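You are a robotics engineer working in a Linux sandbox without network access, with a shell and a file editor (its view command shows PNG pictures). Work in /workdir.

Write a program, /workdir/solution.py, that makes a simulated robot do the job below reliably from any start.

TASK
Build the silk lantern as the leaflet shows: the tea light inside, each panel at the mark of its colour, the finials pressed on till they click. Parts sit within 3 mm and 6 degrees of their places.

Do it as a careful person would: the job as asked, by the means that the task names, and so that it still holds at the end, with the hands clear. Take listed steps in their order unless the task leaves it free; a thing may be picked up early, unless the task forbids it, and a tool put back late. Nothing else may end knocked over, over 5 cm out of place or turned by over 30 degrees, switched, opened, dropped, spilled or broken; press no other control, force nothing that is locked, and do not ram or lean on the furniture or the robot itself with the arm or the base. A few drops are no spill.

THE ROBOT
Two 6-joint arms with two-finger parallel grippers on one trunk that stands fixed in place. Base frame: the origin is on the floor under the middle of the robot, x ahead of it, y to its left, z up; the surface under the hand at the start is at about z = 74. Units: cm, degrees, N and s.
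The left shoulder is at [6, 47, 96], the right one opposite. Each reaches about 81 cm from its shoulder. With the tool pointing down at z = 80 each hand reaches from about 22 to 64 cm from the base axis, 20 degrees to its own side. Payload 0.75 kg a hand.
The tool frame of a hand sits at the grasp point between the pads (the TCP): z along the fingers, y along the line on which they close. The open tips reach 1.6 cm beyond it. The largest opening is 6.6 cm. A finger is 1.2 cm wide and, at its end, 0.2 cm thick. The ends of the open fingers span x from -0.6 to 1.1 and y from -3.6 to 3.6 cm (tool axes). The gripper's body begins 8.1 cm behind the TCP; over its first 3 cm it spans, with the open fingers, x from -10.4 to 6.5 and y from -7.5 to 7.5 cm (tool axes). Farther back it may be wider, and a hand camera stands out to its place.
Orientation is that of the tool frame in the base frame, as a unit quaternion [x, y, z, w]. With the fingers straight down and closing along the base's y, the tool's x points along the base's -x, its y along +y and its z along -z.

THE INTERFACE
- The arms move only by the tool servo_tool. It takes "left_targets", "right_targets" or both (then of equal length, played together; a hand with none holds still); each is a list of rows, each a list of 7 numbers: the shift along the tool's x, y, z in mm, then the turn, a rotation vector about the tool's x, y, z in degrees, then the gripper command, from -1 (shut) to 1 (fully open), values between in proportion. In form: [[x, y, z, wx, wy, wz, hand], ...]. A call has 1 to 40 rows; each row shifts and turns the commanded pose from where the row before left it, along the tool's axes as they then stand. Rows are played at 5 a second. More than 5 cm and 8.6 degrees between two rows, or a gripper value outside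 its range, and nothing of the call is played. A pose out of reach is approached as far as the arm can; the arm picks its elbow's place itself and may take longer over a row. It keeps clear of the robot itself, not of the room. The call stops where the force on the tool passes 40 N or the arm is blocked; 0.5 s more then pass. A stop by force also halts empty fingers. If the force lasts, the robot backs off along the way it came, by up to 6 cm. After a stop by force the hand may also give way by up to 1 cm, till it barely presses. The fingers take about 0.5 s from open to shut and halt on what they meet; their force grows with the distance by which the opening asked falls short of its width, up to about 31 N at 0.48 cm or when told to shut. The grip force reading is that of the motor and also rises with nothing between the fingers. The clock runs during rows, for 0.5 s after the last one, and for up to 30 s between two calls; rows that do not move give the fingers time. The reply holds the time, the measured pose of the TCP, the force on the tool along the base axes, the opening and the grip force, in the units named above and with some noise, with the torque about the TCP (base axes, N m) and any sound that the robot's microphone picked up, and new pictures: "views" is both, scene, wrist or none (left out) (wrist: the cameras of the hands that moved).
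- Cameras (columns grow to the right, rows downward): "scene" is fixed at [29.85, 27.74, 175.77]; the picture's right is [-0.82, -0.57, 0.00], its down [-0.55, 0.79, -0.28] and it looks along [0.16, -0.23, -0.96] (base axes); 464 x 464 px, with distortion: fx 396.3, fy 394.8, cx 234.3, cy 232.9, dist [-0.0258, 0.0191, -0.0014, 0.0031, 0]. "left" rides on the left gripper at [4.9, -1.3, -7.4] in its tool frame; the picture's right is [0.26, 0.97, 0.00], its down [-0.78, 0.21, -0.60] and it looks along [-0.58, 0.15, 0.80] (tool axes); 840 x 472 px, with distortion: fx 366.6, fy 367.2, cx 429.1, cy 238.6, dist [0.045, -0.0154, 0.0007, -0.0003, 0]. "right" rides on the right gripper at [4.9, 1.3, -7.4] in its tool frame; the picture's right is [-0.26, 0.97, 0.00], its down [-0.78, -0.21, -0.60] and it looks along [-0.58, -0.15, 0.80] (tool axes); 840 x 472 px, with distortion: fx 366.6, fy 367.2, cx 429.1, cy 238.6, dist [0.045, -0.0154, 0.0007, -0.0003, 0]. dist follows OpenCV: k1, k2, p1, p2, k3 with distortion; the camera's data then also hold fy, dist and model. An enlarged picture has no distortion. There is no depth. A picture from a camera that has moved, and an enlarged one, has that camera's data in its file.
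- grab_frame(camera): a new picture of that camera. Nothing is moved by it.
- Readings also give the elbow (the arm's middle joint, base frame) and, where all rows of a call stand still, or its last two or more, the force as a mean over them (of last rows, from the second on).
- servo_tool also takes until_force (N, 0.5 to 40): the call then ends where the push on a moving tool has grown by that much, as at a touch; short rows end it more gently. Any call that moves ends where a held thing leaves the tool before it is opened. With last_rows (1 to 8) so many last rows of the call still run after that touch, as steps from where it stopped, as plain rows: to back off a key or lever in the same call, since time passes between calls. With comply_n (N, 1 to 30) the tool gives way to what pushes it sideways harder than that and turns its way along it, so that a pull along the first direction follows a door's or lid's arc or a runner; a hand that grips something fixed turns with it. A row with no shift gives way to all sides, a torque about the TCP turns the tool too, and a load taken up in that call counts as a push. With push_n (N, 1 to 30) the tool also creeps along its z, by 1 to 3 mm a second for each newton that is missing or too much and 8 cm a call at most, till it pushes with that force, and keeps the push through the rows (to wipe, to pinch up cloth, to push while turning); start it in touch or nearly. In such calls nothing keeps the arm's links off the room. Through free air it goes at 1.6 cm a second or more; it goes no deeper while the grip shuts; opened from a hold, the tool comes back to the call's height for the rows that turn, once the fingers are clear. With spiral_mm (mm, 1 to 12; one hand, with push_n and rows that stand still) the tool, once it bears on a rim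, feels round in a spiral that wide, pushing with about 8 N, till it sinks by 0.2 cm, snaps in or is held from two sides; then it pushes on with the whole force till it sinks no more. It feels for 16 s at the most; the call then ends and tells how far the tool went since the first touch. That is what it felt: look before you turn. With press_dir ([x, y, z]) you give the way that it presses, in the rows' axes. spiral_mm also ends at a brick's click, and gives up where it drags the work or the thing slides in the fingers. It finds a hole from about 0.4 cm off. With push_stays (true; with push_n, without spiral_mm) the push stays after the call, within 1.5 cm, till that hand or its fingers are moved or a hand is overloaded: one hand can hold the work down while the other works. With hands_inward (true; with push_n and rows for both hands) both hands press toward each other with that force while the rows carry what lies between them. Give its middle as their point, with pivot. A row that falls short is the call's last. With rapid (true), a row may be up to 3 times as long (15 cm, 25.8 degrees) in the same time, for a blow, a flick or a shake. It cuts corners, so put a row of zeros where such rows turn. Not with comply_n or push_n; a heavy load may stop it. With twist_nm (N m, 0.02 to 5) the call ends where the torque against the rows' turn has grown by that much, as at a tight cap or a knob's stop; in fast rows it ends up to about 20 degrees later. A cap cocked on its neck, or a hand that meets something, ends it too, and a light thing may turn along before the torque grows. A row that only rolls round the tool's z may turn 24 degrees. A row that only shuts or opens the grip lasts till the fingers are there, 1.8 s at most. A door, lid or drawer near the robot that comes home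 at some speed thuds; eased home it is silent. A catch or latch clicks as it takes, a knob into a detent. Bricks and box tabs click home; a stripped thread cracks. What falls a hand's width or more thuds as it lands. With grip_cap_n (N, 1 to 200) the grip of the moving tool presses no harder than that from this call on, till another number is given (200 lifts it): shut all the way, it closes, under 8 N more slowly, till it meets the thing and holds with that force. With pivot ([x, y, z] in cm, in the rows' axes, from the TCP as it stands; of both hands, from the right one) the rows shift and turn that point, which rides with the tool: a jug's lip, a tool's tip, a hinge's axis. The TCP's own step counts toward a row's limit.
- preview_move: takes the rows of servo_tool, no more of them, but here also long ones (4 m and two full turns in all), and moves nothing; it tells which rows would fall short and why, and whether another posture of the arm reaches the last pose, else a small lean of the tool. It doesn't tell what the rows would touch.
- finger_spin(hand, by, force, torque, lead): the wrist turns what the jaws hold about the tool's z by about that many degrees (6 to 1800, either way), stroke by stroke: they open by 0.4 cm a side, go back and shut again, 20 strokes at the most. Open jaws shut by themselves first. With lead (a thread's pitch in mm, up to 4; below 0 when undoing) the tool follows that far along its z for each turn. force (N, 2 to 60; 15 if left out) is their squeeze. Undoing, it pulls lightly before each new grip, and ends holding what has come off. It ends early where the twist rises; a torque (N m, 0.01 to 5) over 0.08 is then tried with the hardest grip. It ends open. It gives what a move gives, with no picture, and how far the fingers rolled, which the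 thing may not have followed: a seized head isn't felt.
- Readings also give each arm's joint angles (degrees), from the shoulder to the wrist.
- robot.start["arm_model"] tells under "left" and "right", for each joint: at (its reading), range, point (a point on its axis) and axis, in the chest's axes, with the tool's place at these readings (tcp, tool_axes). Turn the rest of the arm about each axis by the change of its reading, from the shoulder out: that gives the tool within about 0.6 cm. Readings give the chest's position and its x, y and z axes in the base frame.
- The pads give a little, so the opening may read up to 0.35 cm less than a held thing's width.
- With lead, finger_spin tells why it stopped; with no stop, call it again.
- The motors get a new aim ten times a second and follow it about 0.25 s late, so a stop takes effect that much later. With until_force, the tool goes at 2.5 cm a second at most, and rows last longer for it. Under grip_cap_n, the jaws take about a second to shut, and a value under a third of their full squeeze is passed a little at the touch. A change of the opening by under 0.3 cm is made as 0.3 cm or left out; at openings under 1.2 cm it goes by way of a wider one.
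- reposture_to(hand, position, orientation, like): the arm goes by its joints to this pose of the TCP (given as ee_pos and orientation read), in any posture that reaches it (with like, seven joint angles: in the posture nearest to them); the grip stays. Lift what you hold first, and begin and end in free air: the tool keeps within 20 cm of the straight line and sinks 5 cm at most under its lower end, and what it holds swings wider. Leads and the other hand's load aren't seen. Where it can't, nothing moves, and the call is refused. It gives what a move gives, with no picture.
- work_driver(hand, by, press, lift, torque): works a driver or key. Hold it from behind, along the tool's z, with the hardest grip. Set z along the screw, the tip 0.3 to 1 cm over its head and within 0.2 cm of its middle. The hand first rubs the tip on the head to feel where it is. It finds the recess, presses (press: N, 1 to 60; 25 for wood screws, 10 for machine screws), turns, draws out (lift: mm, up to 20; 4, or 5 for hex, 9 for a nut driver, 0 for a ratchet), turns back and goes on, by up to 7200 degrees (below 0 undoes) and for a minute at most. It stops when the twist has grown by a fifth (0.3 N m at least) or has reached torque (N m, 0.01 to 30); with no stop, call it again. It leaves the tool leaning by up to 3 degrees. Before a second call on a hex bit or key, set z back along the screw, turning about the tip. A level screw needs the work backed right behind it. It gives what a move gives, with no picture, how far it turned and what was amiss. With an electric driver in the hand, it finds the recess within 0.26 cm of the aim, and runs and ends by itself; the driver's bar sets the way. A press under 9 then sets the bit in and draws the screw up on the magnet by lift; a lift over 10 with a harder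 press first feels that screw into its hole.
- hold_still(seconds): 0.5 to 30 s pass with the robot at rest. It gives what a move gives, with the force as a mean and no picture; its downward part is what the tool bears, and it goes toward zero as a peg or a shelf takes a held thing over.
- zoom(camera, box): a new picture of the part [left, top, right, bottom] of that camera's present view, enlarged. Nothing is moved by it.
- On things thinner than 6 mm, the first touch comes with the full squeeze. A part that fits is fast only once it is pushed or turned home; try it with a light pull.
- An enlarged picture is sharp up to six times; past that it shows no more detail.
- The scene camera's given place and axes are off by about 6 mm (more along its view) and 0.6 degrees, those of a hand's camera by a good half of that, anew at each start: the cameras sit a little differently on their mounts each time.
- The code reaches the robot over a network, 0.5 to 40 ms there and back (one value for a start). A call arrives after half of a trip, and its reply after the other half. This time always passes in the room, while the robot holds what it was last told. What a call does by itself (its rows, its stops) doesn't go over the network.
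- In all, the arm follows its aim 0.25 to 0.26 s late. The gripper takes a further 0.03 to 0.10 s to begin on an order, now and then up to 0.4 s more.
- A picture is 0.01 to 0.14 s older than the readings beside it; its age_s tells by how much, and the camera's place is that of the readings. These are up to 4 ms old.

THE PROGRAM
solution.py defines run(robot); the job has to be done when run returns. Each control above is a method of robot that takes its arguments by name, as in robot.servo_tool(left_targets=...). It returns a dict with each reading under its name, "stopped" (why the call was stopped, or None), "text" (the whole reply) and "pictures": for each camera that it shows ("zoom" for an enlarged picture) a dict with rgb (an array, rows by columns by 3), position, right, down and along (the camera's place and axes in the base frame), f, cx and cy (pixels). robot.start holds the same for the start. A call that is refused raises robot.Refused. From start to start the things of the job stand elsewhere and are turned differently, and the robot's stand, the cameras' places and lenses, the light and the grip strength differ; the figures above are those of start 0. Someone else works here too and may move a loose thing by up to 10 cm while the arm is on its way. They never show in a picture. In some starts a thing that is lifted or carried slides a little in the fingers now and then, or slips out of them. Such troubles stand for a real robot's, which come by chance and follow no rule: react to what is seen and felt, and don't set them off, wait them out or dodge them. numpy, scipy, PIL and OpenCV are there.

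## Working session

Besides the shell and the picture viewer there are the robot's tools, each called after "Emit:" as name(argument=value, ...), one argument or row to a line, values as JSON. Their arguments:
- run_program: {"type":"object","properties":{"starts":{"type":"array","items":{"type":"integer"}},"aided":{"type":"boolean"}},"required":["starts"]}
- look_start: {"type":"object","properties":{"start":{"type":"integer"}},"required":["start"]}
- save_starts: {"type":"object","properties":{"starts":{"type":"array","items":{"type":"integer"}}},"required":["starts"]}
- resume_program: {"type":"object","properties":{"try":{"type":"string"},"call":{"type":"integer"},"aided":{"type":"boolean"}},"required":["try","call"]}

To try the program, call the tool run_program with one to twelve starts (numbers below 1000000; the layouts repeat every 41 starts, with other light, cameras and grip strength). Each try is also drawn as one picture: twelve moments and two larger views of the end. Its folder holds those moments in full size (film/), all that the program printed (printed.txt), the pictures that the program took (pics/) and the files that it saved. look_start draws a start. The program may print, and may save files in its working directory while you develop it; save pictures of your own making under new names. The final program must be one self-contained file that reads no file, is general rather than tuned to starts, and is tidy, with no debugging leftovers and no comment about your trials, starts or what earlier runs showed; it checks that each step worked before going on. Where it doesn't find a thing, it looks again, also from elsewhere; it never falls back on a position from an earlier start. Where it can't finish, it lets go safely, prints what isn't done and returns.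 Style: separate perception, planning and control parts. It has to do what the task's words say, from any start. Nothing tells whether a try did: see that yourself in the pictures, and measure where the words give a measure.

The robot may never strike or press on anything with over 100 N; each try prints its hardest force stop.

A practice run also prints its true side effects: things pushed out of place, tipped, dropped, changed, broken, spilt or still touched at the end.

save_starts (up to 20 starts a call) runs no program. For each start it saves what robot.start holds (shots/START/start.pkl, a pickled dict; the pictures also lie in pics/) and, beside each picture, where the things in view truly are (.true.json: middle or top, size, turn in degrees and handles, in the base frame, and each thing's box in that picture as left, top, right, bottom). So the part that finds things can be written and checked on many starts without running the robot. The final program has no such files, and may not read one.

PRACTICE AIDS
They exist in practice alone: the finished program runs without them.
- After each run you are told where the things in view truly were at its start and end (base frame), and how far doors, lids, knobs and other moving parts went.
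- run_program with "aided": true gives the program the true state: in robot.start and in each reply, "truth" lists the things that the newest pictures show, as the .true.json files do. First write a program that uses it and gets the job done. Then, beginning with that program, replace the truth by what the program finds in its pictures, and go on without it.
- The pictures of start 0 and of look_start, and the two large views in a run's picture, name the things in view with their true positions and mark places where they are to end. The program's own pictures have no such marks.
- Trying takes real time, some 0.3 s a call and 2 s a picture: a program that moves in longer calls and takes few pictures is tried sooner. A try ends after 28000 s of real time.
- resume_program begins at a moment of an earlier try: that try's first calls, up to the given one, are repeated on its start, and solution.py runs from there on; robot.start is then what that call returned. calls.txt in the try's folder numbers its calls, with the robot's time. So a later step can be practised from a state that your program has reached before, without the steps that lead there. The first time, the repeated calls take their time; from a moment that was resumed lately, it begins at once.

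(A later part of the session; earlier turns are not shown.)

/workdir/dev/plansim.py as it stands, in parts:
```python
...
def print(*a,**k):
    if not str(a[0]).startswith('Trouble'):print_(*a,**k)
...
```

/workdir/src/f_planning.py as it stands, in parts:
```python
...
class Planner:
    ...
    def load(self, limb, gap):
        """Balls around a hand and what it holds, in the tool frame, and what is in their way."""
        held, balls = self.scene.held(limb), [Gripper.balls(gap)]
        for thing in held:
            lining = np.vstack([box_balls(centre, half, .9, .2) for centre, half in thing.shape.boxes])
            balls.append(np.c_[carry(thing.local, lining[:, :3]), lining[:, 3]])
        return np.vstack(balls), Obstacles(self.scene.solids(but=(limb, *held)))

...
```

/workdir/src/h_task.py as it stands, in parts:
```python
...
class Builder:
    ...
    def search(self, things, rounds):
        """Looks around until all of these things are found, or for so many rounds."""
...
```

```bash
cd /workdir; cat src/g_control.py; sed -n 255,266p src/f_planning.py
```

```text
# =============================================================================
# Control
# =============================================================================

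class Arm:
    """Moves one arm. Each joint is commanded ahead of its goal by what its friction holds back."""

    # How far the command leads each joint while that moves down and while it moves up.
    LEADS = np.array([[-.18, -2.3, -.6, -.07, -.27, -.1], [.18, 0, .3, .07, .2, .1]]) * DEG
    WAIST_SLACK = .06 * DEG

    def __init__(self, robot, scene, limb):
        self.robot, self.scene, self.limb = robot, scene, limb
        self.leads, self.senses = self.LEADS.copy(), np.zeros(6, int)
        self.opening, self.command = Gripper.OPEN, limb.joints
        self.adrift = False

    def call(self, control, **arguments):
        try:
            reply = control(**arguments)
        except self.robot.Refused as refusal:
            raise Trouble(f"a move was refused: {refusal}") from None
        self.scene.read(reply)
        return reply

    def synchronise(self):
        """Makes the robot's commanded pose a known one. Close to the robot's body that has to wait."""
        kinematics, self.command, self.adrift = self.limb.kinematics, self.limb.joints, True
        pose = kinematics.tool(self.command)
        with suppress(Trouble):
            self.call(self.robot.reposture_to, hand=self.limb.name, position=pose[:3, 3].tolist(),
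                      orientation=Rotation.from_matrix(pose[:3, :3]).as_quat().tolist(),
                      like=kinematics.to_readings(self.command).tolist())
            self.adrift = False

    def lead(self, joints):
        lead = self.leads[self.senses, range(6)]
        reach = norm(self.limb.kinematics.wrist(self.limb.kinematics.tool(joints))[:2])
        lead[1] -= (reach - 50) * (.045, .015)[self.senses[1]] * DEG
        return lead

    def play(self, commands, **options):
        """Sends joint commands as rows. The reply to the last call is returned."""
        kinematics, steps = self.limb.kinematics, []
        for before, after in zip([self.command, *commands], commands):
            size = np.abs(step_between(kinematics.tool(before), kinematics.tool(after)))
            count = 1 + int(max(norm(size[:3]) / 4.7, norm(size[3:]) / (8.2 * DEG)))
            steps += list(np.linspace(before, after, count + 1)[1:])
        for first in range(0, len(steps), 40):
            batch = steps[first:first + 40]
            poses = [kinematics.tool(joints) for joints in (self.command, *batch)]
            moves = [inverse(before) @ after for before, after in zip(poses, poses[1:])]
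            rows = [np.r_[10 * move[:3, 3], rotvec(move[:3, :3]) / DEG, 2 * self.opening / Gripper.OPEN - 1]
                    for move in moves]
            reply = self.call(self.robot.servo_tool, **{self.limb.name + "_targets": np.round(rows, 7).tolist()}, **options)
            self.command = batch[-1]
            if (reply["stopped"] or any("out of reach" in name for name in reply)
                    or np.abs(self.command - self.limb.joints).max() > 15 * DEG):
                self.synchronise()
                return {**reply, "stopped": reply["stopped"] or "fell short"}
        return reply

    def follow(self, path, carry_on=False, **options):
        """Takes the joints along a path, one posture a row. False if the move was stopped.

        To carry on is to keep the present lead in every joint that does not turn back.
        """
        before = turning_points = self.limb.joints
        commands, bias = [], carry_on * (self.command - before - self.lead(before))
        for joints in path:
            ahead = (joints - turning_points) * (2 * self.senses - 1)
            reverse = ahead < -.05 * DEG
            self.senses = np.where(reverse, 1 - self.senses, self.senses)
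            turning_points = np.where(reverse | (ahead > 0), joints, turning_points)
            bias = np.where(reverse, 0, bias)
            commands.append(joints + self.lead(joints) + bias)
        if self.play(commands, **options)["stopped"]:
            return False
        error = self.command - self.limb.joints - self.lead(self.limb.joints)
        if np.abs(error - bias).max() > 1.2 * DEG:
            self.note("LAG", error / DEG, bias / DEG, self.limb.force)
        if np.abs(error - bias).max() > 3.5 * DEG:
            self.synchronise()
            return False
        error = .6 * np.clip(error, -.6 * DEG, .6 * DEG) * ((self.limb.joints - before) * (2 * self.senses - 1) > .15 * DEG)
        self.leads[self.senses, range(6)] += error
        self.leads[1 - self.senses, range(6)] += error / 2
        return True

    @staticmethod
    def eased(seconds):
        """The parts of a move that are done after each row, with a soft start and end."""
        count = max(1, int(np.ceil(5 * seconds)))
        times = np.arange(1, count + 1) / count
        return (times + 3 * times * times * (3 - 2 * times)) / 4

    def travel(self, postures, speed=13.):
        """Goes through joint postures, pausing at each of them."""
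        path, here = [], self.limb.joints
        for posture in postures:
            step = step_between(self.limb.tool_at(here), self.limb.tool_at(posture))
            seconds = .4 + max(norm(step[:3]) / speed, np.abs(posture - here).max() / (30 * DEG))
            path += [here + part * (posture - here) for part in self.eased(seconds)] + [posture]
            here = posture
        if not self.follow(path):
            raise Trouble("the arm met something on its way")
        if self.adrift:
            self.synchronise()

    def glide(self, goal, speed=4., **options):
        """Moves the tool in a straight line. False if the move was stopped."""
        start = self.limb.tool.pose()
        step = step_between(start, goal)
        parts = self.eased(.2 + (norm(step[:3]) + 10 * norm(step[3:])) / speed)
        path = self.limb.joints_for(np.array([nudged(start, part * step) for part in parts]))
        if np.isnan(path).any():
            raise Trouble("out of reach")
        return self.follow(path, **options)

    def shift(self, shift, rows=1, **options):
        """Shifts the command without turning it."""
        kinematics = self.limb.kinematics
        start = kinematics.tool(self.command)
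        path = kinematics.solve(np.array([shifted(start, shift * (k + 1) / rows) for k in range(rows)]))
        if np.isnan(path).any():
            raise Trouble("out of reach")
        return not self.play(path, **options)["stopped"]

    def hover(self, node, goal, *heights):
        """Takes what rides with the tool through some heights over a pose."""
        tool = goal @ inverse(node.pose()) @ self.limb.tool.pose()
        for k, height in enumerate(heights):
            if not self.glide(self.limb.above(tool, height), carry_on=k > 0):
                raise Trouble("the hand met something")

    def home_in(self, node, goal, tolerance):
        """Lowers what rides with the tool to just over a pose, by small shifts that close the gap.

        The elbow's friction turns a shift outward into a drop inward, so the way leads inward only.
        """
        limb, restarts = self.limb, 0
        for count in range(80):
            outward, sideways, reach = limb.bearings()
            error = step_between(node.pose(), goal)
            out, side, height = error[:3] @ outward, error[:3] @ sideways, -error[2]
            allowed = tolerance * (1 + restarts / 4 + max(count - 25, 0) / 40)
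            aligned = np.hypot(out, side) < allowed
            self.note("home", np.r_[out * 10, side * 10, height * 10, error[3:] / DEG].round(1))
            if aligned and -.1 < height < .22:
                return height
            give = .7 * max((limb.kinematics.wrist(limb.tool.pose())[2]) / reach, 0)
            if height < .08 or out > .8 * allowed + give * (height - .15) or norm(error[3:]) > (1 + restarts / 3) * DEG:
                restarts += 1
                self.hover(node, goal, 2.5, 1.3)
                continue
            descent = np.clip(height - (.12 if aligned else .35) + 2 * min(out, 0), 0, .25)
            slack = max(self.WAIST_SLACK - np.sign(side) * (self.command - limb.joints)[0], 0) * reach
            self.shift(outward * np.clip(.7 * out, -.12, give * descent) - EZ * descent
                       + sideways * (.8 * side + np.sign(side) * slack * (abs(side) > allowed / 2)))
        raise Trouble("the hand does not settle")

    def reach(self, goal):
        """Lowers the tool from just over a pose onto it, or till it touches; it need not hit the pose exactly."""
        least = np.inf
        for _ in range(6):
            error, least = step_between(self.limb.tool.pose(), goal)[:3], min(least, self.limb.force[2])
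            self.note("reach", (error * 10).round(1), self.limb.force)
            if error[2] > -.08 or self.limb.force[2] > max(least + 6, 9):
                return
            outward = self.limb.bearings()[0]
            error -= outward * (max(error @ outward, 0) + .3 * min(error @ outward, 0))
            if not self.shift(error * (.8, .8, .8 if error[2] > -.3 else .55), 2):
                raise Trouble("the hand met something")

    def stroke(self, depth, speed=1., **options):
        """Moves the command straight down, and tells how far the tool has followed."""
        start = self.limb.tool.pose()
        self.shift(-EZ * depth, 1 + int(abs(depth) / speed * 5), **options)
        return (start - self.limb.tool.pose())[2, 3]

    def feel_around(self):
        """Feels in a small spiral for where the held part goes down, under a light push."""
        down = -self.limb.kinematics.tool(self.command)[2, :3]
        if not self.play([self.command] * 3, push_n=8, spiral_mm=5, press_dir=down.tolist())["stopped"]:
            self.synchronise()

    def press(self, force, steps):
        """Pushes down till a click is heard, and eases off again.

        Only a straight push snaps a part home, and the joints' friction adds a push to the side.
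        So the hand rocks inward and outward as far as the part gives.
        """
        start, sense, rocked = self.limb.tool.pose(), -1, 0
        outward, sideways, _ = self.limb.bearings()
        for _ in range(steps):
            drift = (self.limb.tool.pose() - start)[:3, 3]
            self.note("press", np.r_[drift @ outward, drift @ sideways, drift[2], rocked] * 10, np.r_[self.limb.force @ outward, self.limb.force @ sideways, self.limb.force[2]], self.scene.clicked)
            if self.scene.clicked or norm(drift) > .8:
                break
            if sense * (drift @ outward + .04) > .08 or sense * rocked > 1.5 or -sense * self.limb.force @ outward > 17:
                sense = -sense
            rocked += .2 * sense
            down = np.clip((force - self.limb.force[2]) / 10, -.2, .3)
            if not self.shift(.2 * sense * outward - .6 * (drift @ sideways) * sideways - down * EZ, 2):
                break
        self.ease_off()

    def ease_off(self):
        self.glide(self.limb.tool.pose())

    def note(self, *words):
        pass

    def grip(self, opening, **options):
        self.opening = opening
        self.play([self.command] * 2, **options)

    def picture(self):
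        return self.play([self.command], views="wrist")["pictures"][self.limb.name]
        """For poses of the base, what it would cost to do some jobs: a part, its seat and a weight each."""
        total, limbs = np.zeros(len(bases)), self.scene.limbs.values()
        for thing, seat, weight in jobs:
            handling, symmetries = HANDLING[thing.kind], thing.shape.symmetries
            grasps, handicaps = map(np.array, zip(*handling.grasps))
            holds = symmetries[::2 if thing.shape.round else 1, None] @ grasps
            picks = np.array([self.effort(limb, thing.pose() @ holds, handling.lift).min(axis=0) for limb in limbs])
            if thing.kind != "panel":
                picks = np.minimum(picks, picks.min(axis=1, keepdims=True) + self.RELAY)
            if thing.kind not in ("panel", "frame"):
                picks = np.minimum(picks, picks.min() + 1.5 * self.RELAY)
            goals, extras = bases @ seat, self.blocked_holds(thing, holds) + handicaps
```

```bash
cd /workdir; for d in runs/03[125]_start*; do if [ -f $d/notes.txt ]; then echo -n "$d: "; awk '/PLAN tea light/{f=1} f&&/ gap /{print; f=0}' $d/notes.txt | cut -c1-60 | tr '\n' '|'; echo; fi; done; ls runs/035_start6183 | grep -v raw_ | grep -v fit_ | head -20; cat dev/rec.py
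```

```text
runs/031_start6151: 74 t187.8 gap 3.6|95 t224.4 gap 3.6|
runs/031_start6153: 63 t164.8 gap 3.59|
runs/031_start6158: 61 t148.7 gap 3.6|
runs/031_start6160: 61 t156.0 gap 3.6|
runs/031_start6161: 71 t198.1 gap 3.48|92 t235.3 gap 3.48|
runs/031_start6163: 64 t161.0 gap 3.61|
runs/031_start6164: 62 t159.2 gap 3.62|
runs/031_start6166: 81 t197.9 gap 3.59|
runs/031_start6167: 76 t210.0 gap 3.59|
runs/031_start6168: 83 t216.8 gap 3.59|
runs/031_start6169: 72 t192.7 gap 3.62|
runs/031_start6170: 66 t186.1 gap 3.59|
runs/032_start6171: 62 t159.9 gap 3.58|
runs/032_start6172: 75 t212.4 gap 3.59|
runs/032_start6173: 93 t254.2 gap 3.57|
runs/032_start6175: 80 t215.6 gap 3.61|140 t319.1 gap 0.53|
runs/032_start6176: 64 t176.2 gap 3.58|
runs/032_start6178: 104 t300.9 gap 3.59|
runs/032_start6179: 75 t202.4 gap 3.6|
runs/032_start6181: 75 t206.4 gap 3.6|
runs/032_start6182: 63 t168.5 gap 3.58|
runs/032_start6185: 82 t220.7 gap 3.58|
runs/032_start6189: 89 t254.5 gap 3.6|
runs/032_start6190: 73 t199.7 gap 3.59|
runs/035_start6150: 89 t249.9 gap 3.56|
runs/035_start6157: 76 t199.6 gap 3.58|
runs/035_start6174: 77 t216.3 gap 3.59|
runs/035_start6177: 97 t253.6 gap 3.6|
runs/035_start6179: 86 t225.9 gap 3.6|
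runs/035_start6183: 64 t174.6 gap 3.42|139 t277.2 gap 2.13|
runs/035_start6186: 75 t208.3 gap 3.57|
runs/035_start6187: 112 t310.0 gap 3.61|133 t363.1 gap 3.61|153 t398.0 gap 3.61|
runs/035_start6188: 92 t234.0 gap 3.61|
runs/035_start6190: 73 t196.1 gap 3.59|
calls.txt
film
film.png
log.pkl
notes.txt
pics
printed.txt
solution.py
state_1000.pkl
state_1005.pkl
state_1032.pkl
state_1087.pkl
state_130.pkl
state_182.pkl
state_232.pkl
state_27.pkl
state_293.pkl
state_346.pkl
state_362.pkl
state_466.pkl

import pickle, time, os, io, traceback
class Recorder:
    """Development wrapper: logs every call with its pictures."""
    def __init__(s,robot):
        s.r=robot; s.Refused=robot.Refused; s.start=robot.start; s.log=[]; s.t0=time.time(); s.inside=0; s.first=0; s.npic=0; s.keep('start',{},robot.start)
    def keep(s,name,kw,rep):
        d={k:v for k,v in rep.items() if k!='pictures'}
        d['pictures']={c:{**{k:v for k,v in p.items() if k!='rgb'},'file':os.path.abspath('raw_%04d_%s.png'%(s.first+len(s.log),c))} for c,p in rep.get('pictures',{}).items()}
        for c,p in rep.get('pictures',{}).items():cv2.imwrite(d['pictures'][c]['file'],p['rgb'][:,:,::-1],[cv2.IMWRITE_PNG_COMPRESSION,1])
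        s.log.append((name,kw,d)); s.last=d
    def __getattr__(s,name):
        def call(**kw):
            t=time.time(); rep=getattr(s.r,name)(**kw); rep['real']=time.time()-t; s.inside+=rep['real']; s.keep(name,kw,rep); s.npic+=len(rep.get('pictures',{}))
            if rep.get('stopped'):say('STOPPED',rep['stopped'])
            extra=[l for l in rep['text'].split('\n') if not l.startswith(('t:','left','right','chest','stopped','stops so far'))]
            extra+=[l for l in rep['text'].split('\n') if 'out of reach' in l]
            if extra:say('TEXT',*extra)
            if rep.get('t',0)>4500:raise SystemError('time cap')
            return rep
        return call
    def count(s):return s.first+len(s.log)-1
    def save(s):
        pickle.dump(s.log,open('log.pkl','wb')); print('calls',s.count(),'pictures',s.npic,'t',s.last.get('t'),'real %.0f s, in calls %.0f s'%(time.time()-s.t0,s.inside))
REC=[None]
def say(*w):
    r=REC[0]
    with open('notes.txt','a') as f:print('%d t%s'%(r.count(),r.last.get('t')) if r else '',*[np.array2string(x,precision=2,suppress_small=True,max_line_width=200).replace('\n','') if isinstance(x,np.ndarray) else round(float(x),2) if isinstance(x,float) else x for x in w],file=f)
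class Saver(pickle.Pickler):
    def persistent_id(s,o):
        if isinstance(o,Recorder):return ('robot',)
        if isinstance(o,type) and globals().get(o.__name__) is o and o is not Rotation:return ('class',o.__name__)
    def reducer_override(s,o):
        if type(o).__name__=='View':
            d={k:v for k,v in vars(o).items() if k not in('linear','distances')};d['distances']=None
            return copyreg.__newobj__,(type(o),),d
        return NotImplemented
import copyreg
class Loader(pickle.Unpickler):
    def persistent_load(s,p):return REC[0] if p[0]=='robot' else globals()[p[1]]
def checkpoint(b,tag):
    n=REC[0].count();say('CHECKPOINT',tag)
    with open('state_%d.pkl'%n,'wb') as f:Saver(f).dump(b)
def restore(path):
    b=Loader(open(path,'rb')).load()
    for v in [*b.views,*b.eyes.lenses.values()]:v.linear=(65535*(np.arange(256)/255)**2.2).astype(np.uint16)[v.rgb]
    for v in b.eyes.lenses.values():
        if not hasattr(v,'reference'):v.reference=(cv2.transform(v.log_rgb(),FEATURES)-v.colour)[0,0].astype(np.float32)
    if REC[0]:REC[0].first=int(path.split('_')[-1][:-4])
    return b
def overlay(eyes,view,thing,fitter,fit):
    if not getattr(eyes,'tracing',0):return
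    sc=eyes.scene;cam=view.limb.camera
    if not hasattr(view,'canvas'):view.canvas=view.rgb[:,:,::-1].copy();view.number=getattr(view,'shot',REC[0].count())
    if fit:
        fitter.refine(fit.pose,fit.pose,np.eye(6)*1e-10)
        for p,h in zip(*fitter.debug[:2]):cv2.circle(view.canvas,tuple(np.round(p*16).astype(int).tolist()),12,(0,255,0) if h>.4 else (0,0,255),-1,cv2.LINE_AA,4)
        e=step_between(thing.pose(),cam.pose()@fit.pose)
        say('  fit',thing.name,'m %.2f seen %.0f like %.2f sur %.0f'%(fit.matched,fit.seen,fitter.likeness(fit.pose[None],True)[0][0],sc.surprise(cam,thing,fit)),np.r_[e[:3]*10,e[3:]/DEG].round(1))
    else:say('  fit',thing.name,'none')
    cv2.imwrite('fit_%04d.jpg'%view.number,view.canvas)
def hooks():
    Arm.note=lambda s,*w:say(*w);Builder.note=lambda s,*w:checkpoint(s,'') if w[0]=='CHECKPOINT' else say(*w);Eyes.note=overlay;track=Eyes.track
    def traced(s,*a,**k):
        s.tracing=1
        try:return track(s,*a,**k)
        finally:s.tracing=0
    Eyes.track=traced
    play=Arm.play
    def played(s,commands,**o):
        c,j=s.command,s.limb.joints;r=play(s,commands,**o)
        if 0:say('  J',len(commands),'cmd',(s.command-c)/DEG,'got',(s.limb.joints-j)/DEG,'lag',(s.command-s.limb.joints)/DEG)
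        return r
    Arm.play=played
def truth_of(name):
    return [t for t in REC[0].last.get('truth',[]) if name in t['name']]
_hooks=hooks
def hooks():
    _hooks();snap=Builder.snap
    def snapped(s,limb):
        v=snap(s,limb);v.shot=REC[0].count();return v
    Builder.snap=snapped
```

```bash
cd /workdir; cat dev/dv.py; cat dev/sh.py; python3 - <<'E'
import pickle
for r in ['035_start6183','031_start6161','035_start6150','035_start6188','035_start6174']:
    log=pickle.load(open(f'runs/{r}/log.pkl','rb'))
    import re
    n=int([l for l in open(f'runs/{r}/notes.txt') if ' gap ' in l and re.search(r'gap 3\.[3-7]',l)][0].split()[0])
    print(r,n)
    for i in range(n-1,n+14):
        name,kw,d=log[i]
        print(' ',i,name,d['t'],d['left_finger_gap'],d['left_grasp_force'],d['right_finger_gap'],d['right_grasp_force'],[ (k,v) for k,v in d.items() if 'hear' in k or 'sound' in k])
E
```

```text
import sys,pickle,json,time,os
for f in sorted(os.listdir('/workdir/src')):
    if f.endswith('.py') and f[0] in os.environ.get('PARTS','abcdefgh'): exec(compile(open('/workdir/src/'+f).read(),'/workdir/src/'+f,'exec'))
np.set_printoptions(precision=3,suppress=True,linewidth=220)
def pic(p): return p if 'rgb' in p else {**p,'rgb':np.ascontiguousarray((cv2.imread(p['file']) if 'file' in p else cv2.imdecode(p['png'],1))[:,:,::-1])}
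def campose(p):
    u,_,v=np.linalg.svd(np.array([p['right'],p['down'],p['along']]).T);return pose_of(p['position'],u@v)
def toolpose(r,h):return pose_of(r[h+'_ee_pos'],Rotation.from_quat(r[h+'_orientation']).as_matrix())
def loadlog(run):return pickle.load(open(f'/workdir/runs/{run}/log.pkl','rb'))
def loadstart(s):return pickle.load(open(f'/workdir/shots/{s}/start.pkl','rb'))
def truth(s):
    T={}
    for c in('scene','left','right'):
        for t in json.load(open(f'/workdir/shots/{s%41}/pics/000_{c}.true.json'))['things']:T[(t['name'],tuple(t['centre']))]=t
    return list(T.values())
def dots(im,px,hits,z=1):
    for p,h in zip(px,hits):cv2.circle(im,tuple(np.round(((p+.5)*z-.5)*16).astype(int).tolist()),14,(0,255,0) if h>.4 else (0,0,255),-1,cv2.LINE_AA,4)
def sheet(ims,cols,out,scale=1):
    ims=list(ims);ims+=[ims[0]*0]*(-len(ims)%cols);im=np.vstack([np.hstack(ims[i:i+cols]) for i in range(0,len(ims),cols)])
    cv2.imwrite(out,im if scale==1 else cv2.resize(im,None,fx=scale,fy=scale,interpolation=cv2.INTER_AREA))
def label(im,s,y=16):cv2.putText(im,s,(4,y),0,.55,(0,0,0),3);cv2.putText(im,s,(4,y),0,.55,(255,255,0),1)
def true_pose(t,shape):
    """rough pose from a truth entry (tilt direction unknown)"""
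    c=np.array(t['centre'],float);n=t['name'];yaw=t['yaw']*DEG
    if 'board' in n:return flat_pose(c[0],c[1],74,yaw+np.pi/2)
    z={'base':74,'post':c[2]-4.75,'panel':c[2]-4.5,'frame':c[2]-.4,'finial':c[2]-1.05,'light':c[2]-1.9}[n.split()[-1]]
    return flat_pose(c[0],c[1],z,yaw)
def seed(scene,T):
    left={'post':list(scene.posts),'finial':list(scene.finials)}
    for t in T:
        n=t['name'];k=n.split()[-1]
        if t['tilt']>5:continue
        th={'lantern base':scene.base,'post board':scene.boards[0],'panel board':scene.boards[1],'battery tea light':scene.light,'lantern top frame':scene.frame}.get(n)
        if th is None:th=scene.panels[n.split()[0]] if k=='panel' else left[k].pop()
        th.put(None,true_pose(t,th.shape),doubt((.05,.05,.03),(1.5,1.5,.5) if k=='panel' else (.1,.1,.5)),doubt(.2,2))
exec(open('/workdir/dev/rec.py').read())
def last_state(run,n=None):
    ns=sorted(int(f[6:-4]) for f in os.listdir('/workdir/runs/'+run) if f.startswith('state_'));return restore('/workdir/runs/%s/state_%d.pkl'%(run,ns[-1] if n is None else ns[n]))
import sys,glob,cv2,numpy as np
# sh.py run cols scale n1 n2 ... : contact sheet of fit pictures
run,cols,scale=sys.argv[1],int(sys.argv[2]),float(sys.argv[3]);fs=sorted(glob.glob(f'/workdir/runs/{run}/fit_*.jpg'))
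if len(sys.argv)>4:
    want=[]
    for a in sys.argv[4:]:
        lo,_,hi=a.partition('-');want+=[f for f in fs if int(lo)<=int(f[-8:-4])<=int(hi or lo)]
    fs=want
ims=[]
for f in fs:
    im=cv2.imread(f);cv2.putText(im,f[-8:-4],(4,460),0,.8,(255,255,0),2);ims.append(im)
ims+=[ims[0]*0]*(-len(ims)%cols);im=np.vstack([np.hstack(ims[i:i+cols]) for i in range(0,len(ims),cols)])
cv2.imwrite('/workdir/tmp/a.png',cv2.resize(im,None,fx=scale,fy=scale,interpolation=cv2.INTER_AREA if scale<1 else cv2.INTER_CUBIC))
035_start6183 64
  63 servo_tool 173.4 5.4 0.0 6.59 0.0 []
  64 servo_tool 174.6 3.42 32.6 6.59 0.1 []
  65 servo_tool 176.1 3.37 32.8 6.59 0.1 []
  66 servo_tool 185.0 3.37 32.7 6.59 0.1 []
  67 servo_tool 186.3 3.37 33.2 6.59 0.1 []
  68 servo_tool 187.1 3.37 33.1 6.59 0.2 []
  69 servo_tool 189.7 3.37 33.1 6.59 0.1 []
  70 servo_tool 190.5 3.37 32.9 6.59 0.1 []
  71 servo_tool 200.3 3.37 32.8 6.59 0.0 []
  72 servo_tool 204.5 3.37 32.8 6.59 0.0 []
  73 servo_tool 205.2 3.37 33.2 6.59 0.1 []
  74 servo_tool 208.1 3.37 33.4 6.59 0.1 []
  75 servo_tool 208.9 3.37 33.4 6.59 0.1 []
  76 servo_tool 210.9 3.37 32.7 6.59 0.1 []
  77 servo_tool 211.6 3.37 33.5 6.59 0.0 []
031_start6161 71
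  70 servo_tool 196.4 5.4 0.0 2.59 0.1 []
  71 servo_tool 198.1 3.48 30.6 2.59 0.0 []
  72 servo_tool 199.6 3.48 30.5 2.59 0.0 []
  73 servo_tool 206.5 3.48 30.4 2.59 0.1 []
  74 servo_tool 207.2 3.48 29.9 2.59 0.1 []
  75 servo_tool 208.8 3.48 30.3 2.59 0.1 []
  76 servo_tool 210.2 3.48 30.2 2.59 0.0 []
  77 servo_tool 211.1 3.48 30.9 2.59 0.0 []
  78 servo_tool 212.1 3.48 30.1 2.59 0.1 []
  79 servo_tool 213.0 3.48 30.6 2.59 0.1 []
  80 servo_tool 214.1 3.48 30.3 2.59 0.0 []
  81 servo_tool 216.5 5.37 0.0 2.59 0.1 []
  82 servo_tool 218.1 5.37 0.0 2.59 0.0 []
  83 servo_tool 219.5 5.37 0.1 2.59 0.1 []
  84 servo_tool 225.8 5.37 0.0 2.59 0.0 []
035_start6150 89
  88 servo_tool 248.3 5.4 0.0 6.56 0.0 []
  89 servo_tool 249.9 3.56 31.9 6.56 0.0 []
  90 servo_tool 251.4 3.56 31.5 6.56 0.0 []
  91 servo_tool 260.3 3.56 31.4 6.56 0.0 []
  92 servo_tool 261.9 3.56 31.5 6.56 0.1 []
  93 servo_tool 262.6 3.56 31.6 6.56 0.1 []
  94 servo_tool 265.1 3.56 31.5 6.56 0.1 []
  95 servo_tool 265.8 3.56 31.7 6.56 0.1 []
  96 servo_tool 267.4 3.56 31.3 6.56 0.1 []
  97 servo_tool 268.1 3.56 32.2 6.56 0.1 []
  98 servo_tool 269.4 3.56 32.0 6.56 0.0 []
  99 servo_tool 270.2 3.56 31.3 6.56 0.0 []
  100 servo_tool 270.9 3.56 31.6 6.56 0.0 []
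  101 servo_tool 271.6 3.56 31.6 6.56 0.0 []
  102 servo_tool 272.3 3.56 31.3 6.56 0.0 []
035_start6188 92
  91 servo_tool 232.9 5.4 0.0 6.6 0.1 []
  92 servo_tool 234.0 3.61 32.8 6.6 0.0 []
  93 servo_tool 235.5 3.61 32.8 6.6 0.0 []
  94 servo_tool 240.7 3.61 33.3 6.6 0.1 []
  95 servo_tool 249.4 3.61 32.3 6.6 0.0 []
  96 servo_tool 251.6 3.61 33.3 6.6 0.0 []
  97 servo_tool 252.3 3.61 33.1 6.6 0.1 []
  98 servo_tool 254.7 3.61 32.4 6.6 0.1 []
  99 servo_tool 255.4 3.61 32.8 6.6 0.2 []
  100 servo_tool 257.0 3.61 32.9 6.6 0.0 []
  101 servo_tool 257.8 3.61 33.2 6.6 0.0 []
  102 servo_tool 259.0 3.61 33.0 6.6 0.1 []
  103 servo_tool 259.8 3.61 32.7 6.6 0.1 []
  104 servo_tool 260.5 3.61 33.2 6.6 0.0 []
  105 servo_tool 261.2 3.61 32.9 6.6 0.1 []
035_start6174 77
  76 servo_tool 214.7 5.4 0.0 6.6 0.1 []
  77 servo_tool 216.3 3.59 32.7 6.6 0.0 []
  78 servo_tool 217.8 3.59 32.9 6.6 0.0 []
  79 servo_tool 226.0 3.59 32.8 6.6 0.0 []
  80 servo_tool 234.7 3.59 32.7 6.6 0.2 []
  81 servo_tool 236.6 3.59 32.7 6.6 0.1 []
  82 servo_tool 237.3 3.59 33.2 6.6 0.1 []
  83 servo_tool 239.7 3.59 33.5 6.6 0.0 []
  84 servo_tool 240.4 3.59 32.4 6.6 0.0 []
  85 servo_tool 241.9 3.59 32.6 6.6 0.0 []
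  86 servo_tool 242.6 3.59 33.0 6.6 0.2 []
  87 servo_tool 243.7 3.59 33.3 6.6 0.0 []
  88 servo_tool 244.4 3.59 33.0 6.6 0.0 []
  89 servo_tool 245.1 3.59 32.8 6.6 0.0 []
  90 servo_tool 245.8 3.59 32.8 6.6 0.2 []
```

```bash
cd /workdir; sed -n 1,110p runs/035_start6183/notes.txt | cut -c1-170; cat runs/035_start6183/printed.txt | tail
```

```text
27 t59.1 search 0 [] []
27 t59.1 CHECKPOINT 
27 t59.1 slide right [36.7 -1.6] -0.23 11.07
31 t98.7   fit base m 0.86 seen 1440 like 0.85 sur 3 [-1.5  1.5  0.3  0.3 -0.2  0.1]
31 t98.7 drift [-0.05 -0.03 -0.  ] [0. 0. 0.]
33 t101.2   fit base m 0.88 seen 1004 like 0.66 sur 1 [-0.1  0.3  0.2  0.1  0.  -0.2]
33 t101.2 drift [-0.05 -0.03 -0.  ] [ 0.  0. -0.]
34 t102.6 reach [-0.3 -1.4 -8.3] [1.1 1.  2.2]
35 t103.6 reach [ 0.8 -2.  -3.6] [1.9 2.1 2. ]
36 t104.5 reach [ 0.4 -1.5 -1.5] [-0.1  1.7  3.6]
37 t105.4 reach [0.7 0.4 1.9] [-1.6 -0.3  1.7]
38 t106.6 gap 0.53
44 t121.0   fit base m 0.88 seen 1847 like 0.92 sur 4 [ 13.    7.9   0.5   0.2   0.1 -12.2]
44 t121.0 slid [ 1.31  0.77  0.01  0.    0.   -0.21]
55 t155.9 STUDY tea light [38.25 16.12 75.82] True [38.33 16.1  75.72] 0.7 [(1.03, 1), (0.97, 1), (0.07, 90), (0.07, 90), (0.04, 90)] []
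55 t155.9 CHECKPOINT 
55 t155.9 PLAN tea light [38.33 16.1  75.72] left tilt -0.0 [0.3 0.  2.5] 0 1.17
58 t167.5   fit tea light m 0.87 seen 476 like 0.75 sur 0 [ 0.6 -0.1  0.2 -0.  -0.2  0. ]
58 t167.5 drift [ 0.02 -0.01  0.01] [-0.  -0.1  0. ]
60 t170.0   fit tea light m 0.87 seen 562 like 0.85 sur 0 [ 0.  -0.  -0.1  0.   0.3  0. ]
60 t170.0 drift [ 0.03 -0.01  0.  ] [ 0.  0. -0.]
61 t171.6 reach [-0.2  1.  -7. ] [ 2.7 -2.2  3.6]
62 t172.5 reach [ 0.7 -0.  -2.6] [ 0.4 -0.6  3.6]
63 t173.4 reach [ 0.8  0.2 -0.5] [ 2.1 -0.8  2.8]
64 t174.6 gap 3.42
64 t174.6 held [-1.1  0.7  0.2  0.  -0.3  0.2]
68 t187.1   fit base m 0.80 seen 1324 like 0.73 sur 3 [ 1.1 -2.1 -0.9 -0.1 -0.2 -0. ]
68 t187.1   fit tea light m 0.50 seen 440 like 0.64 sur 3 [-0.2 -0.5  0.1  0.6  0.7 -0. ]
70 t190.5   fit base m 0.88 seen 2230 like 0.67 sur 2 [ 0.3  0.6 -0.4 -0.1 -0.2  0.1]
70 t190.5   fit tea light m 0.48 seen 436 like 0.62 sur 5 [-0.1  0.2 -0.   1.1  0.6  0. ]
70 t190.5 TROUBLE the tea light has moved in the fingers
70 t190.5 CHECKPOINT 
70 t190.5 PLAN tea light [38.2  -1.24 79.39] left tilt 1.15 [ 0.24 -0.04  2.49] 0 0.93
73 t205.2   fit base m 0.87 seen 1737 like 0.82 sur 1 [ 0.6 -0.6 -0.4  0.1  0.   0. ]
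73 t205.2   fit tea light m 0.60 seen 399 like 0.91 sur 2 [-0.1  5.6 -6.5  6.8 -1.6  0. ]
75 t208.9   fit base m 0.92 seen 2781 like 0.76 sur 1 [ 0.5  0.4 -0.   0.1 -0.   0. ]
75 t208.9   fit tea light m 0.77 seen 266 like 0.77 sur 20 [-1.2  2.4 -2.8  4.4  2.9 -0.5]
77 t211.6   fit base m 0.90 seen 2869 like 0.63 sur 1 [ 0.3  0.3 -0.2  0.  -0.1  0. ]
77 t211.6   fit tea light m 0.79 seen 265 like 0.77 sur 1 [-0.5 -0.2 -0.2 -0.9  1.8 -0.4]
77 t211.6 home [-0.7  0.8 11.3  0.  -1.1  0.4]
79 t214.5 home [-1.1  0.2 11.5 -0.2  0.1 -0. ]
80 t215.3 home [-0.6  0.1  9.8 -0.2  0.2 -0. ]
81 t216.0 home [-0.2  0.1  7.3 -0.2  0.2 -0. ]
82 t216.8 home [ 0.   0.2  4.9 -0.3  0.2 -0. ]
83 t217.5 home [-0.7  0.2  3.8 -0.1  0.3 -0.1]
84 t218.2 home [-1.2  0.2  3.2 -0.   0.4  0.1]
85 t219.0 home [ 1.6  1.1 -0.5 -0.3  0.3  0.4]
87 t221.6 home [-3.  -0.5 15.4  0.1 -0.2 -0.3]
88 t222.4 home [-5.2 -0.7 15.4  0.5  0.2 -0.4]
89 t223.1 home [-4.6 -0.3 12.6  0.5  0.3 -0.3]
90 t223.8 home [-2.7  0.5 10.5  0.3  0.1 -0.3]
91 t224.6 home [-0.8  0.2  7.   0.1  0.1 -0.3]
92 t225.3 home [-0.6  0.3  5.8  0.2  0.1 -0.4]
93 t226.1 home [-0.7  0.1  4.5  0.3  0.3 -0.3]
94 t226.8 home [-0.9  0.1  4.1  0.4  0.3 -0.3]
95 t227.5 home [ 0.1 -0.1  2.3  0.3  0.3 -0.3]
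96 t228.3 home [ 0.6 -0.   1.   0.3  0.4 -0. ]
97 t229.2 thread [ 0.2 -0.1  0.8 -0.5 -0.5  0. ] [ 1.5 -1.8  1.8] 1.8
98 t230.1 thread [ 0.2  0.3 -0.2 -0.4 -0.5  0. ] [-0.6  0.5  2.1] 1.8
99 t231.1 thread [ 0.4 -0.2 -1.3 -0.5 -0.6  0. ] [-0.8  0.2  3.2] 1.8
100 t232.0 thread [ 0.8 -0.9 -2.4 -0.7 -0.7  0.1] [ 1.1 -1.2  3.2] 1.8
101 t232.9 thread [ 0.9 -1.3 -3.9 -0.8 -0.8  0. ] [ 1.  -1.9  2.9] 1.8
103 t234.4   fit base m 0.89 seen 2945 like 0.60 sur 17 [ 1.9  1.8 -0.   0.  -0.1  1.7]
103 t234.4   fit tea light m 0.85 seen 274 like 0.80 sur 4 [ 0.4 -0.9  1.4 -1.  -1.5  0.3]
103 t234.4 entered [-1.1 -3.9 -4.  -1.7 -1.8 -1.6] [-0.1  -1.01  3.49]
106 t238.8   fit base m 0.90 seen 2835 like 0.62 sur 5 [ 0.5 -0.2 -0.  -0.  -0.   0.3]
106 t238.8   fit tea light m 0.77 seen 261 like 0.79 sur 8 [-0.4  0.4 -0.8 -0.7  1.4 -0.3]
106 t238.8 home [-1.1  0.5 12.8  0.5 -0.5  0.2]
107 t240.1 home [-1.   0.3 12.2  0.4 -0.5  0.2]
108 t240.8 home [-1.7 -0.2 11.5  0.6 -0.4  0.1]
109 t241.6 home [-0.4 -0.1  8.7  0.5 -0.4  0.1]
110 t242.3 home [-0.7 -0.4  7.   0.6 -0.3 -0. ]
111 t243.1 home [-0.7 -0.5  5.6  0.6 -0.3 -0. ]
112 t243.8 home [-0.4  0.5  4.   0.7 -0.2  0.2]
113 t244.5 home [-0.1  0.9  3.2  0.8 -0.2  0.3]
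114 t245.3 home [-0.1  1.   2.9  0.7 -0.2  0.3]
115 t246.0 home [-0.   0.9  2.4  0.8 -0.2  0.5]
116 t246.7 home [ 0.1  0.9  2.2  0.7 -0.2  0.5]
117 t247.5 home [ 0.2  0.9  2.1  0.7 -0.2  0.6]
118 t248.2 home [ 0.4  0.5  1.8  0.7 -0.3  0.6]
119 t249.2 thread [ 0.1 -0.   1.4 -0.9  0.1 -0.6] [-0.5 -2.3  4.7] 3.5
120 t250.1 thread [ 1.   0.3 -0.5 -0.9  0.1 -0.6] [ 0.6 -3.4  3.6] 3.5
121 t251.0 thread [ 1.6  0.6 -3.  -0.9  0.1 -0.6] [ 0.2 -2.3  3.9] 3.5
123 t252.7   fit base m 0.88 seen 2812 like 0.62 sur 32 [ 2.2  2.3 -0.   0.   0.   2.2]
123 t252.7   fit tea light m 0.86 seen 274 like 0.80 sur 2 [ 0.3 -0.6  1.  -0.6 -1.   0.2]
123 t252.7 entered [-0.8 -1.3 -5.4 -1.3 -0.4 -2.7] [-0.94  0.22  3.78]
126 t256.1   fit base m 0.88 seen 2857 like 0.58 sur 1 [ 0.6  0.1 -0.1  0.   0.   0.2]
126 t256.1   fit tea light m 0.88 seen 272 like 0.81 sur 0 [ 0.2 -0.1  0.4 -0.  -0.7  0.1]
126 t256.1 lowered [-0.7 -1.9 -1.9 -1.4 -1.  -2.9] [-1.57  1.07  7.67]
130 t260.6   fit base m 0.91 seen 3047 like 0.76 sur 2 [-0.   0.2  0.1 -0.   0.1  0.5]
130 t260.6   fit tea light m 0.92 seen 315 like 0.93 sur 2 [-0.6 -0.2 -1.6 -0.  -0.4 -0. ]
130 t260.6 RESULT False tea light [ 0.57 -0.69  0.19] []
130 t260.6 CHECKPOINT 
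130 t260.6 PLAN post [ 52.86 -25.57  79.44] right tilt 30.0 [0.63 0.   8.7 ] 0 2.96
133 t270.4   fit post m 0.86 seen 818 like 0.77 sur 2 [-0.1 -1.  -1.1 -0.2  0.  -0.2]
133 t270.4 drift [-0.01 -0.02 -0.03] [-0.  0. -0.]
135 t272.9   fit post m 0.73 seen 756 like 0.90 sur 8 [ 0.3 -0.5  0.2  0.  -0.3  0.3]
135 t272.9 drift [-0.02 -0.03 -0.02] [-0. -0.  0.]
136 t274.2 reach [ 0.9 -0.7 -5.8] [2.  0.  2.9]
137 t275.2 reach [ 1.2 -0.1 -2.3] [ 1.8 -0.3  3. ]
138 t276.1 reach [ 2.1 -0.2  1. ] [-1.3 -0.6  1.9]
139 t277.2 gap 2.13
139 t277.2 held [ 0.6  2.  -1.  -0.6  0.3 -0.1]
140 t278.8 watch [41.12 11.83 94.05] [ 0.31 -0.79 -0.53]
145 t294.4   fit base m 0.83 seen 2027 like 0.80 sur 2 [ 1.1  0.3 -0.8  0.  -0.2  0.4]
145 t294.4   fit post m 0.89 seen 1162 like 0.50 sur 5 [ 2.6 -1.   1.1  0.1 -2.1 -0.1]
145 t294.4   fit base m 0.89 seen 321 like 0.38 sur 1 [-0.1  0.4  0.5  0.   0.  -0.2]
145 t294.4   fit post m 0.80 seen 490 like 0.88 sur 2 [ 0.1 -0.9 -0.  -0.8 -0.3  0.1]
148 t298.3   fit base m 0.82 seen 2046 like 0.79 sur 3 [-0.2  0.2 -0.1  0.  -0.   0. ]
148 t298.3   fit post m 0.90 seen 1302 like 0.54 sur 6 [-0.1  1.3  0.6  0.8 -0.   0.1]
Trouble: the tea light has moved in the fingers
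Trouble: the finial is not where it was
The lantern is built.
calls 1088 pictures 224 t 1687.0 real 2274 s, in calls 1782 s
```

```bash
cd /workdir; python3 - <<'E'
import cv2,numpy as np,glob
ims=[]
for r,ns in [('035_start6183',[60,68,73,130]),('035_start6188',[88,96,98,0])]:
    fs=sorted(glob.glob(f'runs/{r}/raw_*.png'))
    for n in ns:
        f=[x for x in fs if int(x.split('_')[-2])>=n and 'scene' not in x][0]
        im=cv2.imread(f);cv2.putText(im,r[-4:]+' '+f[-14:],(4,460),0,.8,(255,255,0),2);ims.append(im)
im=np.vstack([np.hstack(ims[i:i+2]) for i in range(0,6,2)])
cv2.imwrite('tmp/a.png',im)
E
python3 - <<'E'
import pickle
log=pickle.load(open('/workdir/runs/035_start6183/log.pkl','rb'))
for i in (63,64,65,66): print(log[i][1], log[i][2]['text'])
E
```

```text
{'left_targets': [[0.0505396, 0.1741978, 1.0446609, 0.0, 0.0, 0.0, 0.6363636], [0.0505396, 0.1741978, 1.0446609, -0.0, -0.0, -0.0, 0.6363636]]} t: 173.4
left_ee_pos: [38.69, 15.04, 77.23]
left_orientation: [0.378, 0.926, 0.001, 0.024]
left_wrist_force: [2.1, -0.8, 2.8]
left_torque: [0.14, 0.13, 0.0]
left_finger_gap: 5.4
left_grasp_force: 0.0
left_joint angles: [44.9, 35.5, 0.0, 95.7, -1.6, 46.4, 1.5]
left_elbow: [21.8, 31.29, 117.02]
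right_ee_pos: [29.52, -44.5, 102.14]
right_orientation: [0.043, 0.999, -0.006, 0.002]
right_wrist_force: [2.4, 0.4, -0.5]
right_torque: [-0.02, -0.01, 0.01]
right_finger_gap: 6.59
right_grasp_force: 0.0
right_joint angles: [6.7, -22.8, 0.0, 120.2, -0.7, 82.5, 11.6]
right_elbow: [-0.11, -47.7, 125.99]
left joints allow a turn about the tool's z of: [170.0, -170.0]
chest position: [0.01, 0.01, 96.0]
chest axes: [[1.0, 0.0, 0.0], [0.0, 1.0, 0.0], [0.0, 0.0, 1.0]]
{'left_targets': [[0.0, 0.0, 0.0, 0.0, 0.0, 0.0, -1.0], [0.0, 0.0, 0.0, 0.0, 0.0, 0.0, -1.0]]} t: 174.6
left_ee_pos: [38.64, 15.07, 77.19]
left_orientation: [0.374, 0.927, 0.001, 0.023]
left_wrist_force: [-3.1, 1.4, 2.4]
left_mean force: [-1.34, 1.28, 3.04]
left_torque: [-0.18, -0.12, -0.03]
left_finger_gap: 3.42
left_grasp_force: 32.6
left_joint angles: [44.9, 35.6, 0.0, 95.6, -1.6, 46.5, 1.9]
left_elbow: [21.79, 31.31, 116.89]
right_ee_pos: [29.52, -44.5, 102.14]
right_orientation: [0.043, 0.999, -0.006, 0.003]
right_wrist_force: [1.6, 1.9, -0.9]
right_mean force: [1.99, 0.49, -0.44]
right_torque: [0.0, -0.02, -0.01]
right_finger_gap: 6.59
right_grasp_force: 0.1
right_joint angles: [6.7, -22.8, 0.0, 120.2, -0.7, 82.5, 11.6]
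right_elbow: [-0.11, -47.7, 125.99]
left joints allow a turn about the tool's z of: [170.0, -170.0]
chest position: [0.01, 0.01, 96.0]
chest axes: [[1.0, 0.0, 0.0], [0.0, 1.0, 0.0], [0.0, 0.0, 1.0]]
{'left_targets': [[-4.7237608, -0.7091123, -19.3732201, 0.0165231, -1.5006315, -0.0238677, -1.0], [-4.6999203, 0.1034705, -7.2629265, -0.0004148, -0.6480084, -0.0222085, -1.0], [-0.2302175, 0.1369596, -5.4698905, -0.010731, -0.0001677, -0.0118977, -1.0], [-0.198987, 0.1195959, -4.7458282, -0.0092839, -0.0001419, -0.0105461, -1.0], [-0.1076332, 0.0652214, -2.5739569, -0.0050225, -7.55e-05, -0.0058065, -1.0]]} t: 176.1
left_ee_pos: [38.53, 15.15, 78.99]
left_orientation: [0.374, 0.927, 0.004, 0.018]
left_wrist_force: [1.2, -0.3, -4.7]
left_torque: [-0.14, -0.14, -0.01]
left_finger_gap: 3.37
left_grasp_force: 32.8
left_joint angles: [44.9, 33.5, 0.0, 95.2, -1.6, 49.6, 1.9]
left_elbow: [21.2, 31.78, 117.69]
right_ee_pos: [29.51, -44.5, 102.15]
right_orientation: [0.043, 0.999, -0.006, 0.003]
right_wrist_force: [1.4, 0.1, 0.6]
right_torque: [-0.01, -0.03, -0.03]
right_finger_gap: 6.59
right_grasp_force: 0.1
right_joint angles: [6.7, -22.9, 0.0, 120.2, -0.7, 82.5, 11.6]
right_elbow: [-0.11, -47.7, 125.99]
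left joints allow a turn about the tool's z of: [170.0, -170.0]
chest position: [0.01, 0.01, 96.0]
chest axes: [[1.0, 0.0, 0.0], [0.0, 1.0, 0.0], [0.0, 0.0, 1.0]]
{'left_targets': [[-0.9398514, -0.1519995, -8.2839393, -0.030574, 0.2285264, 0.0246059, -1.0], [-2.268933, 0.4265806, -16.9105659, -0.0360294, -0.0080127, -0.0452865, -1.0], [-1.9150936, 0.5621804, -21.8098184, -0.0421561, -0.0057401, -0.0596889, -1.0], [-0.814773, 0.6262787, -23.6174801, -0.0403615, -0.0004755, -0.0660934, -1.0], [0.4115133, 0.6068854, -22.1897349, -0.033058, 0.0049729, 0.0576141, -1.0], [1.123009, 0.4892451, -17.463701, -0.0227682, 0.0075957, -0.050588, -1.0], [0.9021672, 0.2702435, -9.4576881, -0.0111526, 0.0054617, -0.0276505, -1.0], [0.0, 0.0, 0.0, 0.0, 0.0, 0.0, -1.0], [1.0163894, -1.571637, 18.1702043, 0.0012351, 2.3256345, 2.0170393, -1.0], [-2.9057262, -1.6613017, -0.6551252, 0.0049279, -0.015541, 2.855889, -1.0], [-3.797707, -1.9860471, -0.8285314, 0.0054552, -0.0203012, 3.6794575, -1.0], [-4.6518564, -2.1506984, -0.9751844, 0.0052168, -0.0248169, 4.4343768, -1.0], [-5.4581328, -2.1424986, -1.0942269, 0.0041506, -0.0290239, 5.1206477, -1.0], [-6.1994464, -1.9576074, -1.1854436, 0.0022352, -0.0328264, 5.7382721, -1.0], [-6.8539011, -1.6014373, -1.2492093, -0.0005071, -0.036106, 6.2872536, -1.0], [-7.3975487, -1.0886923, -1.2864372, -0.0040086, -0.0387344, 6.7675962, -1.0], [-7.8073694, -0.442869, -1.2985252, -0.0081564, -0.0405857, 7.1793049, -1.0], [-8.0641602, 0.3049195, -1.2872996, -0.0127954, -0.041551, 7.5223844, -1.0], [-8.1550122, 1.1178066, -1.2549565, -0.0177347, -0.041551, 7.7968394, -1.0], [-8.0750953, 1.955597, -1.2039992, -0.0227577, -0.040548, 8.0026741, -1.0], [-7.8285548, 2.7775209, -1.1371721, -0.0276345, -0.0385534, 8.1398919, -1.0], [-3.7136848, 1.8160117, -0.5386353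, -0.0154936, -0.0182189, 4.1042511, -1.0], [-3.5816439, 1.9905841, -0.5170936, -0.0166126, -0.0173731, 4.1042446, -1.0], [-3.4423743, 2.1554475, -0.4937717, -0.0174967, -0.0164179, 4.1042446, -1.0], [-3.2965732, 2.3107632, -0.4722721, -0.0185203, -0.015447, 4.1042416, -1.0], [-6.2576209, 4.7878491, -0.8710849, -0.0391987, -0.0275267, 8.1398638, -1.0], [-5.5452849, 5.216505, -0.7706146, -0.0414383, -0.0227103, 8.0026282, -1.0], [-4.7915517, 5.4989086, -0.669165, -0.0426819, -0.0176797, 7.796777, -1.0], [-4.0286033, 5.6315774, -0.5694496, -0.042895, -0.0126719, 7.5223073, -1.0], [-3.2860411, 5.6177911, -0.4739342, -0.0420959, -0.0079182, 7.1792157, -1.0], [-2.5894159, 5.4661472, -0.3847742, -0.0403494, -0.003629, 6.7674977, -1.0], [-1.9592742, 5.188905, -0.3037551, -0.0377565, 1.79e-05, 6.2871492, -1.0], [-1.410682, 4.8003126, -0.2322382, -0.0344416, 0.0028869, 5.7381658, -1.0], [-0.9531315, 4.315063, -0.1711084, -0.0305375, 0.00489, 5.1205437, -1.0], [-0.5906999, 3.7469763, -0.120725, -0.0261703, 0.0059891, 4.4342797, -1.0], [-0.3223286, 3.1079502, -0.080874, -0.0214458, 0.0061955, 3.6793718, -1.0], [-0.142099, 2.4071898, -0.0507199, -0.0164382, 0.0055676, 2.8558192, -1.0], [-0.0394028, 1.6507106, -0.0287556, -0.0111823, 0.0042094, 1.9636228, -1.0], [0.0, 0.0, 0.0, 0.0, 0.0, 0.0, -1.0], [2.6343432, 1.4309123, 5.3931962, -0.1652447, 0.3383785, 0.0088573, -1.0]]} t: 185.0
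left_ee_pos: [37.44, -1.22, 92.48]
left_orientation: [0.963, -0.268, 0.019, 0.002]
left_wrist_force: [-7.9, 10.7, -2.8]
left_torque: [0.13, 0.09, 0.05]
left_finger_gap: 3.37
left_grasp_force: 32.7
left_joint angles: [57.3, 50.9, 0.0, 35.0, -1.3, 92.4, -153.9]
left_elbow: [20.6, 24.19, 110.3]
right_ee_pos: [29.52, -44.49, 102.18]
right_orientation: [0.043, 0.999, -0.005, 0.003]
right_wrist_force: [1.6, -0.1, -0.6]
right_torque: [-0.01, 0.03, 0.01]
right_finger_gap: 6.59
right_grasp_force: 0.1
right_joint angles: [6.7, -23.0, 0.0, 120.2, -0.7, 82.5, 11.6]
right_elbow: [-0.21, -47.69, 125.91]
left joints allow a turn about the tool's z of: [20.0, -320.0]
chest position: [0.01, 0.01, 96.0]
chest axes: [[1.0, 0.0, 0.0], [0.0, 1.0, 0.0], [0.0, 0.0, 1.0]]
```

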